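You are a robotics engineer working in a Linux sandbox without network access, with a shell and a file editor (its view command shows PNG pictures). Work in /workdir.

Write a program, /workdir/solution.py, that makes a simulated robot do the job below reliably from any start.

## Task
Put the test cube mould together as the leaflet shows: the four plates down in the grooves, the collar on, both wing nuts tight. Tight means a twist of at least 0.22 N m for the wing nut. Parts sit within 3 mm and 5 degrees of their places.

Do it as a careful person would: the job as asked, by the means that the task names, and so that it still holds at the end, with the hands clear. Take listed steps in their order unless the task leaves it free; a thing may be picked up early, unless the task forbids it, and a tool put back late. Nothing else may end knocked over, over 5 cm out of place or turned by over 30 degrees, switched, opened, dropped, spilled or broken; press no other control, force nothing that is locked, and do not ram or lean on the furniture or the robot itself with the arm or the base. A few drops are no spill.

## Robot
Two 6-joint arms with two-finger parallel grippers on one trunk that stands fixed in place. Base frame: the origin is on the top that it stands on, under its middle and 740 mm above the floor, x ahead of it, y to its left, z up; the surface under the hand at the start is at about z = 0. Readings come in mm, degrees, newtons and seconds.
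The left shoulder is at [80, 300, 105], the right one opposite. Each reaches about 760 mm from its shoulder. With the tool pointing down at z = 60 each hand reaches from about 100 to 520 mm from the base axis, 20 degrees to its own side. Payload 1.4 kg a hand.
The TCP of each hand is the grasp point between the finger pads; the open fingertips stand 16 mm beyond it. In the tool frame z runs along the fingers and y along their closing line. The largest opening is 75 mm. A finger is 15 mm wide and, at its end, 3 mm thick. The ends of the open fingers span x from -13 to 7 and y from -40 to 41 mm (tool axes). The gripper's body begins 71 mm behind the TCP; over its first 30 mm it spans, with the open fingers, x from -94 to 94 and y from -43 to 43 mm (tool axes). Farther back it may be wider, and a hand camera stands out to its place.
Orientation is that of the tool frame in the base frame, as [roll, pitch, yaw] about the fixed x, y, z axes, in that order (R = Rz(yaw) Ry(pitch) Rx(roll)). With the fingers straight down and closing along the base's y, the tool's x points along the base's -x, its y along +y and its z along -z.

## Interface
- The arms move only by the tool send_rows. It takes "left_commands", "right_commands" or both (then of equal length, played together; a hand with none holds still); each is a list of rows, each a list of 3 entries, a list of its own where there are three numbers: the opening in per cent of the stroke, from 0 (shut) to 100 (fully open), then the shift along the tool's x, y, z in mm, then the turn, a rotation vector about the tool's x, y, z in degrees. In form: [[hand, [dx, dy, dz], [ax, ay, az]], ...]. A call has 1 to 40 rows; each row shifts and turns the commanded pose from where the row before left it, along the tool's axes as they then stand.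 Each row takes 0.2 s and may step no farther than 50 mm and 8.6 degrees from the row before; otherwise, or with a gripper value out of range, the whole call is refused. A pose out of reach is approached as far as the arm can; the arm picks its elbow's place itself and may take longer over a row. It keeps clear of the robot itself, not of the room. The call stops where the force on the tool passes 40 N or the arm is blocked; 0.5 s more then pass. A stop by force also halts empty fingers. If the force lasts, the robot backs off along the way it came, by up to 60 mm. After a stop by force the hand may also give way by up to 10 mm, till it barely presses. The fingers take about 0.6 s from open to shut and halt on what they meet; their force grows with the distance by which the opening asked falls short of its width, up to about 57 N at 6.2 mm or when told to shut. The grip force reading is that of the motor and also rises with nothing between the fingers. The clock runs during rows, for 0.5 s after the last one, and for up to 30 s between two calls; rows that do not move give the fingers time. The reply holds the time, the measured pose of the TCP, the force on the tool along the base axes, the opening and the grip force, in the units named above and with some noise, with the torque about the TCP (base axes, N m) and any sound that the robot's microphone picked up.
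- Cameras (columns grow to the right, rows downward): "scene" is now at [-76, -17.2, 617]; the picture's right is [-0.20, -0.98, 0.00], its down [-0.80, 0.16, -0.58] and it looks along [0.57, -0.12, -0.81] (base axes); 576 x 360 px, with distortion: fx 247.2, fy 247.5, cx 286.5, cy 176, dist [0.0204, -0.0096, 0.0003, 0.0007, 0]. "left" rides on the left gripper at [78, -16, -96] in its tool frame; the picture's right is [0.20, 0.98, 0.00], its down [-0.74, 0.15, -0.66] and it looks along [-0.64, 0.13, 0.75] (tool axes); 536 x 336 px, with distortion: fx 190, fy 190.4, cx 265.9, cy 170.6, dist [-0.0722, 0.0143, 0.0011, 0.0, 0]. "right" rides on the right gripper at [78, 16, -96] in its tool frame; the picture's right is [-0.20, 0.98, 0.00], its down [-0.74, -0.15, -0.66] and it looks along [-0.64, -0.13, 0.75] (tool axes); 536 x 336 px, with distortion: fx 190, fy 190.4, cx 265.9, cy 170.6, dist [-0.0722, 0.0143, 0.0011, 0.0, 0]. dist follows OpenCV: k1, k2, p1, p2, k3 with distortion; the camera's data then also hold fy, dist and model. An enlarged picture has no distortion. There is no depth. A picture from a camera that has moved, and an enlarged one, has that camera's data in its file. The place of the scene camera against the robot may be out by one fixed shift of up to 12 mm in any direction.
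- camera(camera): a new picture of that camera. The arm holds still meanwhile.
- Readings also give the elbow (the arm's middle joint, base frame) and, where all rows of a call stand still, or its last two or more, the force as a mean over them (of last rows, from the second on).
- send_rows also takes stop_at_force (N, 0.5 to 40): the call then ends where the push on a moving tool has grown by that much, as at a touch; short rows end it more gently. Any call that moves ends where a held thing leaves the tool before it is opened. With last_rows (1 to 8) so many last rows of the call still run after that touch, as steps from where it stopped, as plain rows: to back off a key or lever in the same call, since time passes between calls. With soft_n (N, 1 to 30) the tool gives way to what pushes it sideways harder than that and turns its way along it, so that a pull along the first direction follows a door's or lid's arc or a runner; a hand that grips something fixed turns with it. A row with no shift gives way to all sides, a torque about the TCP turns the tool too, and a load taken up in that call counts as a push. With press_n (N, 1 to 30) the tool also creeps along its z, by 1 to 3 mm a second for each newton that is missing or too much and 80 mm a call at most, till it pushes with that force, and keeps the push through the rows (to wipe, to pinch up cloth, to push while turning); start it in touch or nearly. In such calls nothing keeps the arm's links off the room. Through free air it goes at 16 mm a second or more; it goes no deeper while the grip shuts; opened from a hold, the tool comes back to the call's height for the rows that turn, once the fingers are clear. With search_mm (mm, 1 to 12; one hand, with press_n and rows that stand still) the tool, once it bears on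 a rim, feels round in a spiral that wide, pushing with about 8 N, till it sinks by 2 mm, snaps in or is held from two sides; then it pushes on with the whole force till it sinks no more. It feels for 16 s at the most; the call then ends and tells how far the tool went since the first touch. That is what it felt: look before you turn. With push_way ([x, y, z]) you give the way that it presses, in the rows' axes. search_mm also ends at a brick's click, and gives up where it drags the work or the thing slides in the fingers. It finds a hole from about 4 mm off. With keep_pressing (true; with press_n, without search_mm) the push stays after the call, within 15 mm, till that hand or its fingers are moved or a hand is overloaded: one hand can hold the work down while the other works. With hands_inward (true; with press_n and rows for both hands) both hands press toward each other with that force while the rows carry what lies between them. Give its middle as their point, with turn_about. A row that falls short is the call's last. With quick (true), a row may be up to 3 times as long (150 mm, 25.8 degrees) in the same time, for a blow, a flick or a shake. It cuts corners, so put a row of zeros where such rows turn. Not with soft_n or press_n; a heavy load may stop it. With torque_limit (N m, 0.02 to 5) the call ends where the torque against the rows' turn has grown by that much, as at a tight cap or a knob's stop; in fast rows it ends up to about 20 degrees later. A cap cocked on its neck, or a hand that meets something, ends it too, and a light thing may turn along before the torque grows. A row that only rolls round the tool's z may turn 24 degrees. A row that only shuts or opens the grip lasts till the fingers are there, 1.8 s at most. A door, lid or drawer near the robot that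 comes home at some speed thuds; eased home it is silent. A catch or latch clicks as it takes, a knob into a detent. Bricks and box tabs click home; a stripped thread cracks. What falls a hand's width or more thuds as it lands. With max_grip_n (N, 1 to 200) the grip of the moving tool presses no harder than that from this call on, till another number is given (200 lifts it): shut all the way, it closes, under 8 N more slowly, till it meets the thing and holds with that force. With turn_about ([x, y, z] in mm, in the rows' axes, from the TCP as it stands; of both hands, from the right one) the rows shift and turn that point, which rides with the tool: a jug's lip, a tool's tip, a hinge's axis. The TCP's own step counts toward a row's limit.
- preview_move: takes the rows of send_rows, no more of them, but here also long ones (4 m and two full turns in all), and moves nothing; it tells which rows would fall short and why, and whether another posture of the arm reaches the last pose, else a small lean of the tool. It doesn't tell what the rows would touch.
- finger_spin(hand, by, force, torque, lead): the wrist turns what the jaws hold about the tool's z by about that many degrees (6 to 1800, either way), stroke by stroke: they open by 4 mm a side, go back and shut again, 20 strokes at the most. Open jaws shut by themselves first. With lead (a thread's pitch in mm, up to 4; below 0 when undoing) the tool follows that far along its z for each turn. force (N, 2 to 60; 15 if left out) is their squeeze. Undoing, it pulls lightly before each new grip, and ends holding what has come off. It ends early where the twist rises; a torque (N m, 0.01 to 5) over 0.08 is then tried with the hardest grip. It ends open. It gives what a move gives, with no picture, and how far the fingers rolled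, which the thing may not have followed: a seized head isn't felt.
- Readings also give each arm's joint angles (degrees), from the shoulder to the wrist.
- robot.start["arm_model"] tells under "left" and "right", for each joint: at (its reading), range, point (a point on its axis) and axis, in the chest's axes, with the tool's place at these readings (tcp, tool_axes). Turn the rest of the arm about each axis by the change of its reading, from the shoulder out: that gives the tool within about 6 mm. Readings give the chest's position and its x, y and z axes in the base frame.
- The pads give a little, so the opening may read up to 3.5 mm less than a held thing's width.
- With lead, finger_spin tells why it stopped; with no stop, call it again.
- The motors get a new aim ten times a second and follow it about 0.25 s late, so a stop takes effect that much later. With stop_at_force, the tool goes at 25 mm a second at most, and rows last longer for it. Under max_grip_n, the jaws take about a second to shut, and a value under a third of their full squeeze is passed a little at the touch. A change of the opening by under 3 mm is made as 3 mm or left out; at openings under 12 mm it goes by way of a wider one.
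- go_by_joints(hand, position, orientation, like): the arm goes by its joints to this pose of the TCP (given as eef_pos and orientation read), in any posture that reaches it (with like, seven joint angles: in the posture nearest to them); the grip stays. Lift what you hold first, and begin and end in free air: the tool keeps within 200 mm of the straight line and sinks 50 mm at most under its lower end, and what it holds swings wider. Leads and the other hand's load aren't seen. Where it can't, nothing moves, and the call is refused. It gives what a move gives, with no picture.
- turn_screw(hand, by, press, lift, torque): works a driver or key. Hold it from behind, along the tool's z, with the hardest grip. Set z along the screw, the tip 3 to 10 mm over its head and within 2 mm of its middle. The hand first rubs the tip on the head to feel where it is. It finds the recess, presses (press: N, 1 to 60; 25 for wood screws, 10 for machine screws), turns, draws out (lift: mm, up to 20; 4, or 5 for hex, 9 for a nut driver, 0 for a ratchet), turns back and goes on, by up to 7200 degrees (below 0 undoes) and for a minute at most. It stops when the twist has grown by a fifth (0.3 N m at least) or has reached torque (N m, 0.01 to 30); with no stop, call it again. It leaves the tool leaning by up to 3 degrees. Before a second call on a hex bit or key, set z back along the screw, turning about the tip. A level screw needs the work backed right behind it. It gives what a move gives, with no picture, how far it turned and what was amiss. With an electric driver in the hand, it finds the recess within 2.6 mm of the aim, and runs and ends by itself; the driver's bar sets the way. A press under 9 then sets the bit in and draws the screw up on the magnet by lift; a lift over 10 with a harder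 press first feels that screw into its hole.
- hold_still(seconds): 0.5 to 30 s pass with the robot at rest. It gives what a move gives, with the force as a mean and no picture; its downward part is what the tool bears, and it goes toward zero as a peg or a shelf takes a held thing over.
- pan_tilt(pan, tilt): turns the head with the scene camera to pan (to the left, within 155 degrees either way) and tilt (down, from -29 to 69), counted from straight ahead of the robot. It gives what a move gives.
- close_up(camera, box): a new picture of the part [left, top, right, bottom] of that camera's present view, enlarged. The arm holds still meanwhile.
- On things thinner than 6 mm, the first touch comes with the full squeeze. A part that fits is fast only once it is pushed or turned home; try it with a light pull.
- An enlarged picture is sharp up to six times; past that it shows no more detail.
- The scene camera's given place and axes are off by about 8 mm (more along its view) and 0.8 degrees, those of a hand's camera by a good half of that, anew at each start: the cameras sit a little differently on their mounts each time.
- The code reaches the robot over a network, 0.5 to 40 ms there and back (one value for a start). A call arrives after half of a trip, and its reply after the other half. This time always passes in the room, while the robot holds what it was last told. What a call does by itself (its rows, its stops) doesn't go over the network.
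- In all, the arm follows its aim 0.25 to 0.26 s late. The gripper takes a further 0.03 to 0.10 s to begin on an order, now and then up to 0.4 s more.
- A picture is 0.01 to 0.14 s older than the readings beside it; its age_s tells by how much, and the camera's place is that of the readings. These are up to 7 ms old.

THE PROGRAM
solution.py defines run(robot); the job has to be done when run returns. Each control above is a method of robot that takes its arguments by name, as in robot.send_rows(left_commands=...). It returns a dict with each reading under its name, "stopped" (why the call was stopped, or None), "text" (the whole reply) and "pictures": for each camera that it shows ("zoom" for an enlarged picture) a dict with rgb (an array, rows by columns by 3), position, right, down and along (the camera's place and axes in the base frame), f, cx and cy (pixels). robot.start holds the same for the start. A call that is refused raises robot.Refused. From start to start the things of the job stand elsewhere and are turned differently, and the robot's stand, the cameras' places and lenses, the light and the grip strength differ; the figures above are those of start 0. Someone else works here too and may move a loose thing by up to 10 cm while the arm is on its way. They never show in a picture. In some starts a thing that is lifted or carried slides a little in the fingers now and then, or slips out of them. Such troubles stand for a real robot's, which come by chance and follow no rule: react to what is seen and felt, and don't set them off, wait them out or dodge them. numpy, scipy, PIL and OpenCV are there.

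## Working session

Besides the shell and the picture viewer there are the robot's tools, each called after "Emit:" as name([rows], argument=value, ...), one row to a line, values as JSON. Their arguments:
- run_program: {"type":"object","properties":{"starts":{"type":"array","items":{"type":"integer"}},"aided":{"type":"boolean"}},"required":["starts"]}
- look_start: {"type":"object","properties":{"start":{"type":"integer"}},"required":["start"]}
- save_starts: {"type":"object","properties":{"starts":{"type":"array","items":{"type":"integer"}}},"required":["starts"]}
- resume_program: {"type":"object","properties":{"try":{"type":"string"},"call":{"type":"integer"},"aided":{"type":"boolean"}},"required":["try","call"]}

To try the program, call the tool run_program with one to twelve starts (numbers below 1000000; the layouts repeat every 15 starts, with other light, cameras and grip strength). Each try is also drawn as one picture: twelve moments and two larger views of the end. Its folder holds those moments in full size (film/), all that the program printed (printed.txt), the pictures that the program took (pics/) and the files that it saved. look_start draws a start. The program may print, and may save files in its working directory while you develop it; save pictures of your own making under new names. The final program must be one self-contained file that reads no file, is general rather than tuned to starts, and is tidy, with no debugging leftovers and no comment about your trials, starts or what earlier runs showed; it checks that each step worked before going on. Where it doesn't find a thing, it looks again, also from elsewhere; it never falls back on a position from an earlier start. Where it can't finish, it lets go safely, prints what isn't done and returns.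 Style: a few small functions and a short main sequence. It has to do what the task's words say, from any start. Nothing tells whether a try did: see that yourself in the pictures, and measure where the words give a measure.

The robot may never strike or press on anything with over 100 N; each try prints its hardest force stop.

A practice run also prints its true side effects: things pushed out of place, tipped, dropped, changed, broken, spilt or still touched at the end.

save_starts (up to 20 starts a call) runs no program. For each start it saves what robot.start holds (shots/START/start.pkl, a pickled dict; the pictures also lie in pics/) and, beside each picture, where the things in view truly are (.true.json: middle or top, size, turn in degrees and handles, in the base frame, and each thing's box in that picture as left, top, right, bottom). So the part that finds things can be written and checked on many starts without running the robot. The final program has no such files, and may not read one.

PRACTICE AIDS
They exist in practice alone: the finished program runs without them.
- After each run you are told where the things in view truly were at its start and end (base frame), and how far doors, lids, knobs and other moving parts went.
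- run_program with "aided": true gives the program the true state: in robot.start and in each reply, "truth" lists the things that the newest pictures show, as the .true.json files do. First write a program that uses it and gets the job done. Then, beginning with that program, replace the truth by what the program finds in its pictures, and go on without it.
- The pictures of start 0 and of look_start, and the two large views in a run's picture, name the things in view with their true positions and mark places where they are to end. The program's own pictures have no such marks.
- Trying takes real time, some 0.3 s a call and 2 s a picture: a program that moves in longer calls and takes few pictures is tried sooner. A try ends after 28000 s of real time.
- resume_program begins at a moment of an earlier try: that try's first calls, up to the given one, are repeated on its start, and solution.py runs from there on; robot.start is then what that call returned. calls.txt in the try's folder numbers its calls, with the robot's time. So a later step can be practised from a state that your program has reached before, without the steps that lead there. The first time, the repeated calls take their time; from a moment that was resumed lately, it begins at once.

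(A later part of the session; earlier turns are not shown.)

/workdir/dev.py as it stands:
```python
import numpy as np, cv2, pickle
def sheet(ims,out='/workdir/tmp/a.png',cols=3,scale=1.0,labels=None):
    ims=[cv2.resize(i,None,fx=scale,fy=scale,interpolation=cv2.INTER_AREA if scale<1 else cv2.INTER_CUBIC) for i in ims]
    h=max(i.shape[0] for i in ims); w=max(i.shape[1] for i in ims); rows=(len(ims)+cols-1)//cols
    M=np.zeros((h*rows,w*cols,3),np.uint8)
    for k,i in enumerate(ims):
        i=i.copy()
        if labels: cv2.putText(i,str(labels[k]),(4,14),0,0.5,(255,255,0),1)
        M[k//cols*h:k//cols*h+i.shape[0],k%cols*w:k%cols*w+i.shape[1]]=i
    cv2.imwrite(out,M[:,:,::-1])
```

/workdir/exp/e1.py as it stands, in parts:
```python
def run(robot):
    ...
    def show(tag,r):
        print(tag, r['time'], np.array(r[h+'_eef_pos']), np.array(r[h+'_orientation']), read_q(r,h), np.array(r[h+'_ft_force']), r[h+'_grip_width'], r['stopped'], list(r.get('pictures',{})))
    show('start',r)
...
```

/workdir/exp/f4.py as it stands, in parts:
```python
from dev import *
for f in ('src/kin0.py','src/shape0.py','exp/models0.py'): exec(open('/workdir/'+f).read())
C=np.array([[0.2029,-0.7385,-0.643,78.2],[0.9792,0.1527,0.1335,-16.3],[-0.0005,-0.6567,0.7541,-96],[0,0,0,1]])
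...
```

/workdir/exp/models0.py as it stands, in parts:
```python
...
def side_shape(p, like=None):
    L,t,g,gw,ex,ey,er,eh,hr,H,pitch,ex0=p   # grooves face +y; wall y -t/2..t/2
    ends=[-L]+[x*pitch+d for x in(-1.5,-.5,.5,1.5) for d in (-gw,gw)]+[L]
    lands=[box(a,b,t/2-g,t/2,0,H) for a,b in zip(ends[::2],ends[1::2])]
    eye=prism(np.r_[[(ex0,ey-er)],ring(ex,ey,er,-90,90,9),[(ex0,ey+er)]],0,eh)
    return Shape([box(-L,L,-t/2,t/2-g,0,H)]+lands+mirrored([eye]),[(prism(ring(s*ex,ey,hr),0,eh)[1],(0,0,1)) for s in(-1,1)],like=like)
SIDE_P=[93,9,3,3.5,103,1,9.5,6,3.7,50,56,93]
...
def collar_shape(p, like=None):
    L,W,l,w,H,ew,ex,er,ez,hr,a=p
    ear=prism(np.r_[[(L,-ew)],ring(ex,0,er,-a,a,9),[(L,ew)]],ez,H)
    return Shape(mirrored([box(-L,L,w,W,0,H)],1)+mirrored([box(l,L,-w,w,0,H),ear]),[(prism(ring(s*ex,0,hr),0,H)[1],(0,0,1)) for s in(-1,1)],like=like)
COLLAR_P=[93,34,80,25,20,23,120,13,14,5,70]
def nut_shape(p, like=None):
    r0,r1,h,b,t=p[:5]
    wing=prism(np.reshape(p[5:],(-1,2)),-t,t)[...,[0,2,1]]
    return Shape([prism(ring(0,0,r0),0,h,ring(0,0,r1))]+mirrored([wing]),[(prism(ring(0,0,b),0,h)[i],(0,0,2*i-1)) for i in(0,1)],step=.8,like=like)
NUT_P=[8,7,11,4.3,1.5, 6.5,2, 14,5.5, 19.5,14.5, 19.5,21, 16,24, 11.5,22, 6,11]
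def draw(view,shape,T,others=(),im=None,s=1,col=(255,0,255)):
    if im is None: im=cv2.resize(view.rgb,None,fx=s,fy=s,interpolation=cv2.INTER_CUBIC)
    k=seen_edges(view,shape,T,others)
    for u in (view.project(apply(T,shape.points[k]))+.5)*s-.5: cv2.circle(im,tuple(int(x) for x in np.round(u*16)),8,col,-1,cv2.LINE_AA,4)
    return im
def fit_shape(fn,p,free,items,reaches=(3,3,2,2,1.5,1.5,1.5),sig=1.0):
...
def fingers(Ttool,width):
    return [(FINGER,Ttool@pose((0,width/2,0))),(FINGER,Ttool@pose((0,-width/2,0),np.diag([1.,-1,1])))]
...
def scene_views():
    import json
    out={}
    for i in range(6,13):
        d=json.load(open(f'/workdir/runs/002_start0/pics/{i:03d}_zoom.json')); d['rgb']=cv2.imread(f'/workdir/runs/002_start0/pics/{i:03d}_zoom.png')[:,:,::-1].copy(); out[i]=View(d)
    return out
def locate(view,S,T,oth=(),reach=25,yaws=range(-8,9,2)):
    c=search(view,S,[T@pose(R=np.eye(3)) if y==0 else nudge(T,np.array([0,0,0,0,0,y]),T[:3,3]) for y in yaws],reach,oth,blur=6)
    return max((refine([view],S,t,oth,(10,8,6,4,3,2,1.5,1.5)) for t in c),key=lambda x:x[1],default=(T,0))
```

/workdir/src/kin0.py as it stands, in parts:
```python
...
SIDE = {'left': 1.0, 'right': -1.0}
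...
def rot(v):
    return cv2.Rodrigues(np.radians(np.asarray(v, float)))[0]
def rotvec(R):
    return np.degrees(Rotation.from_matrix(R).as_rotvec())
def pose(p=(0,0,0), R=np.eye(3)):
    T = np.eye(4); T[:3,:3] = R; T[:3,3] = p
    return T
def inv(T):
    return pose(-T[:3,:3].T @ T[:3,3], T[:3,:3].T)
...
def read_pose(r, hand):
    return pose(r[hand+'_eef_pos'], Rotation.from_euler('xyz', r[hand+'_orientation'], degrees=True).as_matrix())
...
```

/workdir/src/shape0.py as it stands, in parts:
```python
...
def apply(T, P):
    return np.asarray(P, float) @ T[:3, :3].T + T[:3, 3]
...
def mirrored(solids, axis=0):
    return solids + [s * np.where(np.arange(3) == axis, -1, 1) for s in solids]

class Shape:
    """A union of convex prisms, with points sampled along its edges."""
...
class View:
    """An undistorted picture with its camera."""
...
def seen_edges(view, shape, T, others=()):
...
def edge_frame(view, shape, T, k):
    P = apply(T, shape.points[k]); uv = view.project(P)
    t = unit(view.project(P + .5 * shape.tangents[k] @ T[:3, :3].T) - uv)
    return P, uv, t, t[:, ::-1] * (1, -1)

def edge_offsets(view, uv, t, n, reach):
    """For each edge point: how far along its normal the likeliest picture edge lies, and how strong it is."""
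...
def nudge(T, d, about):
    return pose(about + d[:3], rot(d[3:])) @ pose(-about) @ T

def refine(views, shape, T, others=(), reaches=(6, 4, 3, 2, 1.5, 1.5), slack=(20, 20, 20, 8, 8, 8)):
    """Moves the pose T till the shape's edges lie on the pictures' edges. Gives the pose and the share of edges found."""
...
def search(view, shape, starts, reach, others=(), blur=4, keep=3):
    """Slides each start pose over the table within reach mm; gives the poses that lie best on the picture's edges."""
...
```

```bash
cd /workdir
python3 - <<'E'
from dev import *
ims=[];lab=[];f=[]
for s,ks in ((1,(0,1,2,3)),(6,(0,1,3,4)),(8,(0,1,2,4)),(14,(0,1,3,4))):
    L=pickle.load(open(f'runs/007_start{s}/log.pkl','rb'))
    S=[l for l in L if l['tag']=='survey']
    ims+=[S[k]['pic']['rgb'] for k in ks]; lab+=[f'{s} {S[k]["hand"]} {k}' for k in ks]
ims+=[l['pic']['rgb'] for l in L if l['tag']=='finger'][:4]; lab+=['']*4
sheet(ims,cols=4,scale=.85,labels=lab)
E
```

```text
(no output)
```

View /workdir/tmp/a.png

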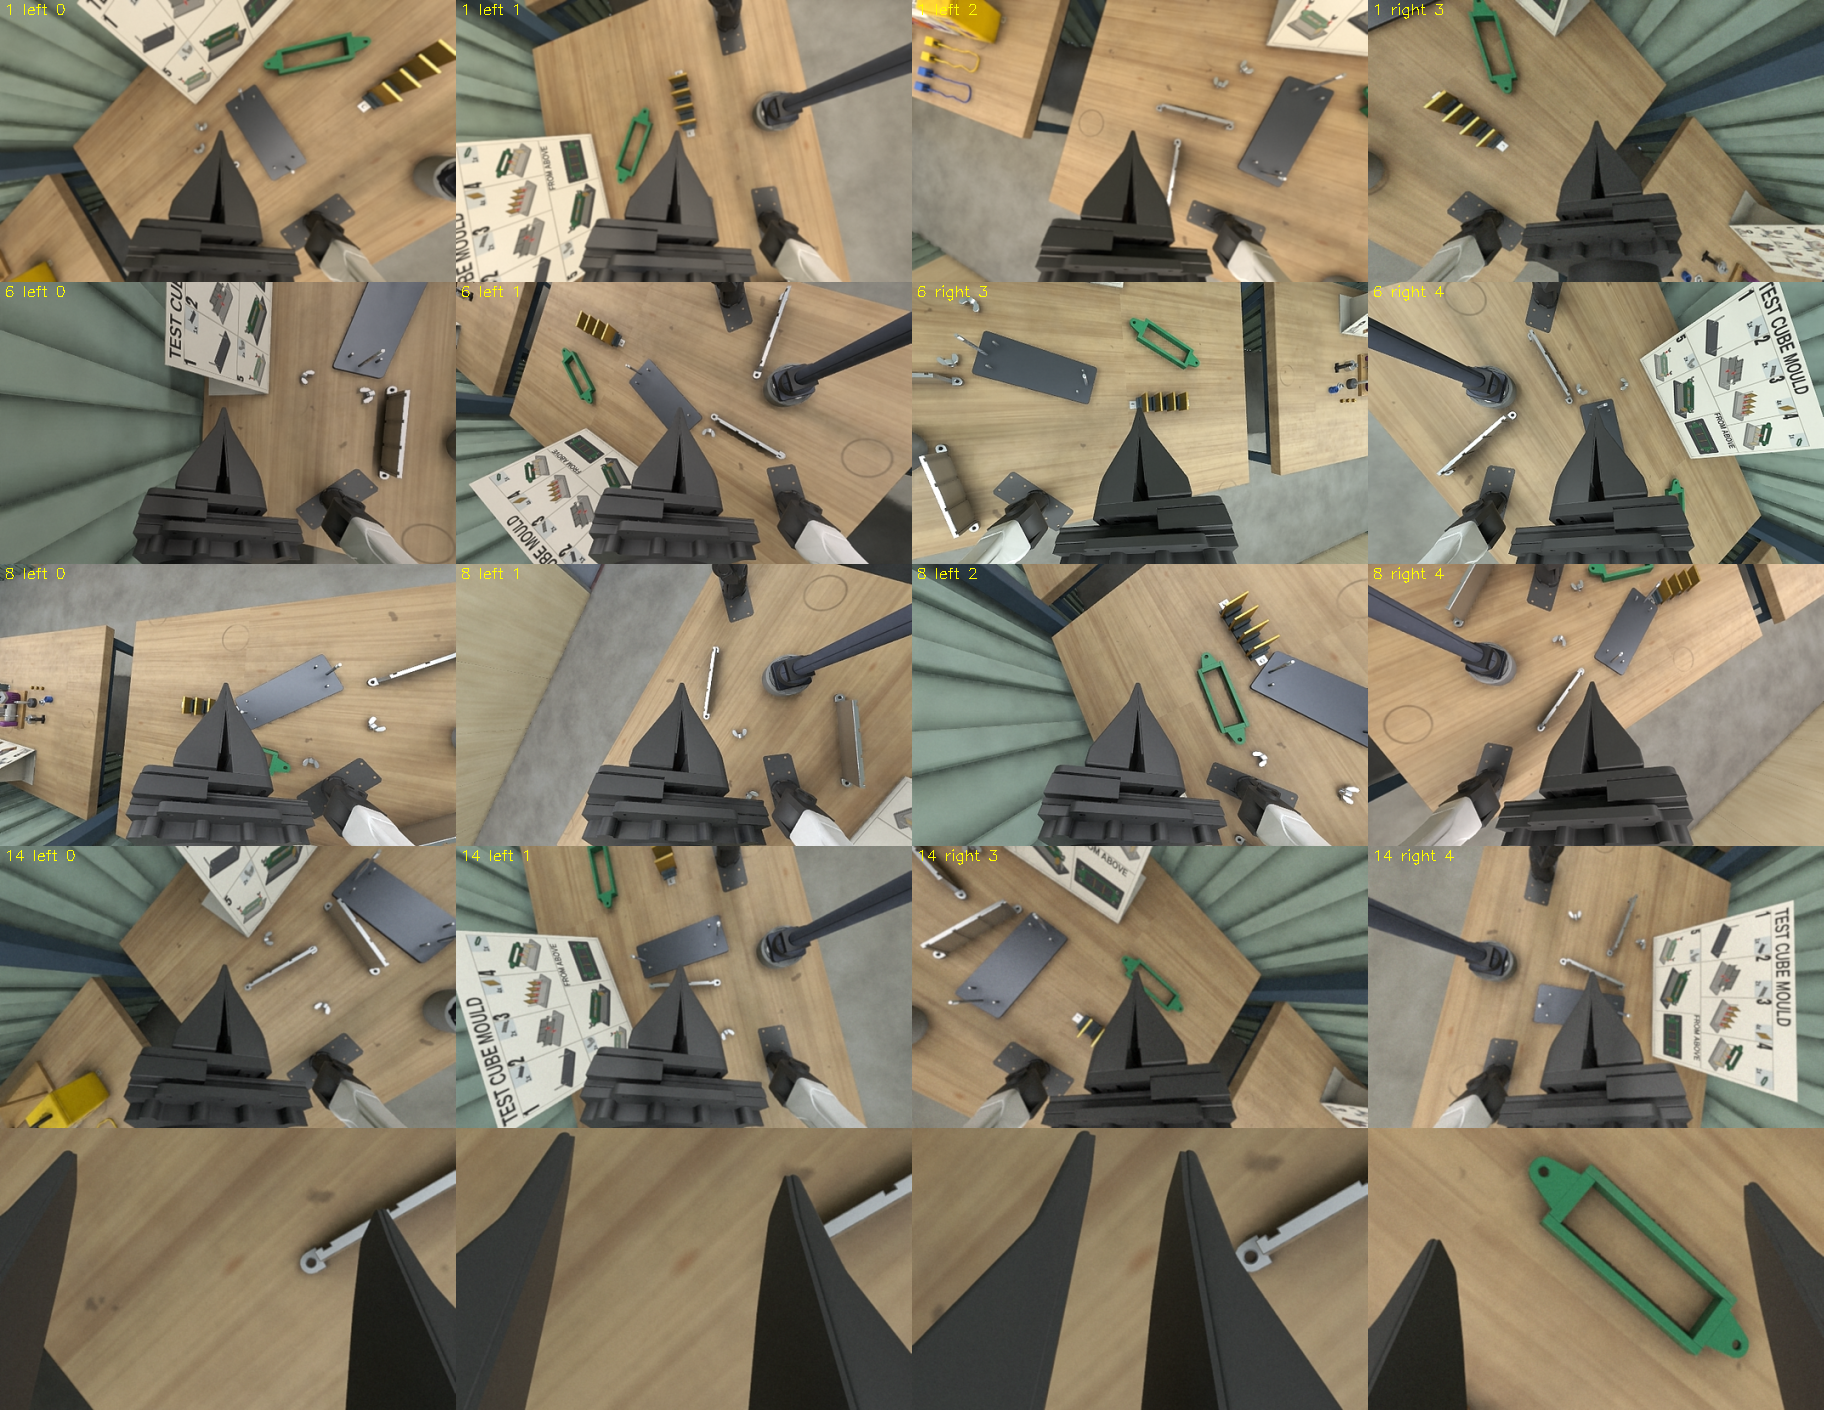

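```bash
cd /workdir; cat > exp/f5.py <<'E'
from dev import *
for f in ('src/kin0.py','src/shape0.py','exp/models0.py'): exec(open('/workdir/'+f).read())
def jaws(p,w,like=None):
    b0,t0,g0, z1,b1,t1,g1, b2,t2,g2, f1,f2,c=p
    def lv(z,x0,x1,t,g): return np.array([(x0,g+w/2,z),(x1,g+w/2,z),(x1,g+t+w/2,z),(x0,g+t+w/2,z)],float)
    L=[lv(16,b0,7-c,t0,g0),lv(z1,b1,f1,t1,g1),lv(-35,b2,f2,t2,g2)]
    return Shape(mirrored([np.array([a,b]) for a,b in zip(L,L[1:])],1),step=1,like=like)
p=np.array([-4,3,0,-12,-30,9,.5,-55,20,2,7,7,0.]); p0=p.copy()
groups=[]
for s in (1,2,3,5,6,8,9,10,11,12,13,14):
    L=pickle.load(open(f'runs/007_start{s}/log.pkl','rb'))
    for h in SIDE:
        vs=[]
        for l in L:
            if l['tag']=='finger' and l['hand']==h:
                v=View(l['pic']); v.T=L[-1]['C'][h]; vs.append((v,l['r'][h+'_grip_width']))
        S=jaws(p,vs[0][1])
        c=[]
        for dz in (-6,0,6): c+=search(vs[0][0],S,[pose((0,0,dz))],14,blur=8)
        T,sc=max((refine([vs[0][0]],S,t,(),(12,10,8,6,4,3,3),(8,8,8,.3,.3,.3)) for t in c),key=lambda x:x[1])
        groups.append([vs,T])
print([w for v,w in groups[0][0]])
free=list(range(12))
for reach in (8,6,5,4,3,3,2,2,2,2):
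    H=np.eye(12)/3**2; b=(p0-p)[free]/3**2; sol=[]
    cache={}
    for g in groups:
        T=g[1]; Js,Ks,rs,Ws=[],[],[],[]
        for view,w in g[0]:
            key=round(w,1)
            if key not in cache:
                S=jaws(p,key); cache[key]=S,[(jaws(p+.01*np.eye(len(p))[j],key,S).points-S.points)/.01 for j in free]
            S,D=cache[key]; k=seen_edges(view,S,T)
            P,uv,t,n=edge_frame(view,S,T,k); off,st=edge_offsets(view,uv,t,n,reach)
            X=(P-view.T[:3,3])@view.T[:3,:3]
            gg=np.c_[n,-(n*X[:,:2]).sum(1)/X[:,2]]*(view.f/X[:,2:])@view.T[:3,:3].T
            Js.append(np.c_[gg,np.radians(np.cross(P-view.T[:3,3],gg))]); Ks.append(np.array([((d[k]@T[:3,:3].T)*gg).sum(1) for d in D]).T); rs.append(off); Ws.append(st**3/(1+(off/reach)**2)**2/25)
        J,K,r,W=map(np.concatenate,(Js,Ks,rs,Ws)); eye=view.T[:3,3]
        cur=np.r_[apply(T,eye)-eye,rotvec(T[:3,:3])]; pr=np.diag(1/np.array([3,3,3,.3,.3,.3])**2)
        A=np.linalg.inv(J.T@(J*W[:,None])+pr); B=J.T@(K*W[:,None]); c=J.T@(W*r)-pr@cur
        H+=K.T@(K*W[:,None])-B.T@A@B; b+=K.T@(W*r)-B.T@A@c; sol.append((A,B,c,eye))
    dp=np.linalg.solve(H,b); p[free]+=dp
    for g,(A,B,c,eye) in zip(groups,sol): g[1]=nudge(g[1],A@(c-B@dp),eye)
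print(p.round(2).tolist())
X=np.array([np.r_[g[1][:3,3],rotvec(g[1][:3,:3])] for g in groups]); print(X[::2].mean(0),X[1::2].mean(0),X.std(0))
for g in groups[:6]:
    print(g[1][:3,3],[(lambda r:(r[0][:3,3].round(1).tolist(),round(r[1],2)))(refine([v],jaws(p,w),pose(g[1][:3,3]),(),(8,6,4,3,2,2),(8,8,8,.3,.3,.3))) for v,w in g[0]])
sheet([draw(v,jaws(p,w),g[1]) for g in groups[2:4] for v,w in g[0]])
E
python3 - < exp/f5.py | sed 's/  */ /g'
```

```text
[75.1, 41.1, 15.2]
[-4.53, 3.04, -0.11, -10.88, -28.77, 6.86, 0.74, -49.89, 15.21, 2.29, 7.15, 7.34, 0.0]
[-1.26 -2.47 0.72 0.06 -0.02 0.09] [ 0.09 0.77 -2.93 -0.02 -0.04 0.13] [4.04 3.04 5.06 0.21 0.13 0.22]
[-5.51 -4.2 -4.63] [([-5.5, -4.2, -4.7], 0.77), ([-5.5, -4.2, -4.6], 0.68), ([-6.1, -4.1, -3.7], 0.73)]
[-0.83 2.85 5.25] [([-0.8, 2.7, 5.7], 0.59), ([-1.0, 2.8, 5.7], 0.62), ([-1.4, 2.8, 6.2], 0.59)]
[-1.13 -2.75 -1.3 ] [([-1.2, -2.9, -1.3], 0.72), ([-1.1, -2.8, -1.4], 0.69), ([-0.9, -2.8, -1.7], 0.73)]
[ 2.72 4.41 -0.36] [([2.6, 4.5, -0.4], 0.67), ([2.8, 4.4, -0.6], 0.61), ([3.0, 4.5, -0.9], 0.68)]
[-2.43 -2.52 8.77] [([-2.5, -2.5, 8.9], 0.68), ([-2.5, -2.5, 8.7], 0.66), ([-2.3, -2.6, 8.5], 0.68)]
[-3.88 -1.01 -3.62] [([-3.9, -1.1, -3.9], 0.68), ([-3.8, -1.0, -3.8], 0.7), ([-3.7, -0.9, -3.7], 0.76)]
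```

```bash
cd /workdir
cat > exp/f6.py <<'E'
from dev import *
for f in ('src/kin0.py','src/shape0.py','exp/models0.py'): exec(open('/workdir/'+f).read())
L=pickle.load(open('runs/006_start0/log.pkl','rb')); SV=scene_views()
ims=[];lab=[]
def collect(S,groups,svs,T0s,yaws=range(-8,9,2),reach=25):
    items=[]
    for grp in groups:
        l=L[grp[0]]; oth=fingers(read_pose(l['r'],l['hand']),75)
        T,sc=max((locate(View(l['pic']),S,T0,oth,reach,yaws) for T0 in T0s),key=lambda x:x[1])
        for i in grp:
            v=View(L[i]['pic']); items.append([v,T if i==grp[0] else refine([v],S,T,oth,(8,6,4,3),(2,2,2,.5,.5,.5))[0],oth])
    for i,Ts in svs:
        items.append([SV[i],max((locate(SV[i],S,T,(),reach,yaws) for T in Ts),key=lambda x:x[1])[0],()])
    return items
def show(S,items,ks):
    for k in ks:
        v,T,o=items[k]; T,sc=refine([v],S,T,o,(2,1.5)); ims.append(draw(v,S,T,o)[:332,:536]); lab.append(f'{k} {sc:.2f}')
Y=lambda p,y:pose(p,rot((0,0,y)))
it=collect(side_shape(SIDE_P),[(4,5),(7,8),(10,11,12),(0,1)],[(7,[Y((115,43,0),-85),Y((115,43,0),95)])],[Y((363,349,0),5),Y((363,349,0),185)])
p=fit_shape(side_shape,SIDE_P,[0,1,2,3,4,5,6,7,8,10,11],it,(5,4,3,3,2,2,1.5,1.5),1.5); show(side_shape(p),it,[1,3,6,9])
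it=collect(collar_shape(COLLAR_P),[(20,21,22)],[(9,[Y((456,-260,0),87)])],[Y((456,-260,0),87)])
p=fit_shape(collar_shape,COLLAR_P,[0,1,2,3,4,5,7,8,9,10],it,(6,5,4,3,3,2,2,1.5,1.5),2.5); show(collar_shape(p),it,[1,3])
def lying(p,y): return Y(p,y)@pose(R=rot((90,0,0)))@pose((0,0,-12))
it=collect(nut_shape(NUT_P),[(13,),(14,),(15,)],[(11,[lying((122,212,8),-79)]),(12,[lying((501,101,8),-107)])],[lying((501,101,8),-107)])
p=fit_shape(nut_shape,NUT_P,[i for i in range(len(NUT_P)) if i not in(9,11)],it,(8,6,5,4,3,3,2,2,2,2),1.0); show(nut_shape(p),it,[0,1,2,3,4])
sheet(ims,cols=3,scale=1.15,labels=lab)
E
python3 - < exp/f6.py | sed 's/  */ /g'
```

```text
params [95.25, 9.16, 2.98, 3.37, 104.43, 0.0, 9.64, 6.81, 3.58, 50.0, 56.84, 94.91] 
 sd [0.32 0.05 0.05 0.02 0.34 0.04 0.05 0.07 0.03 0.19 0.3 ]
params [93.98, 33.74, 81.37, 25.03, 18.55, 20.27, 120.0, 12.93, 11.7, 4.34, 68.09] 
 sd [0.07 0.05 0.06 0.04 0.06 0.07 0.05 0.14 0.04 1.5 ]
params [8.05, 7.53, 10.73, 5.21, 1.3, 6.65, 1.66, 14.14, 4.72, 19.5, 13.52, 19.5, 20.62, 16.01, 23.7, 10.94, 22.64, 6.7, 11.46] 
 sd [0.04 0.02 0.04 0.03 0.02 0.92 0.38 0.08 0.09 0.08 0.08 0.05 0.07 0.03 0.07 0.08 0.22]
```

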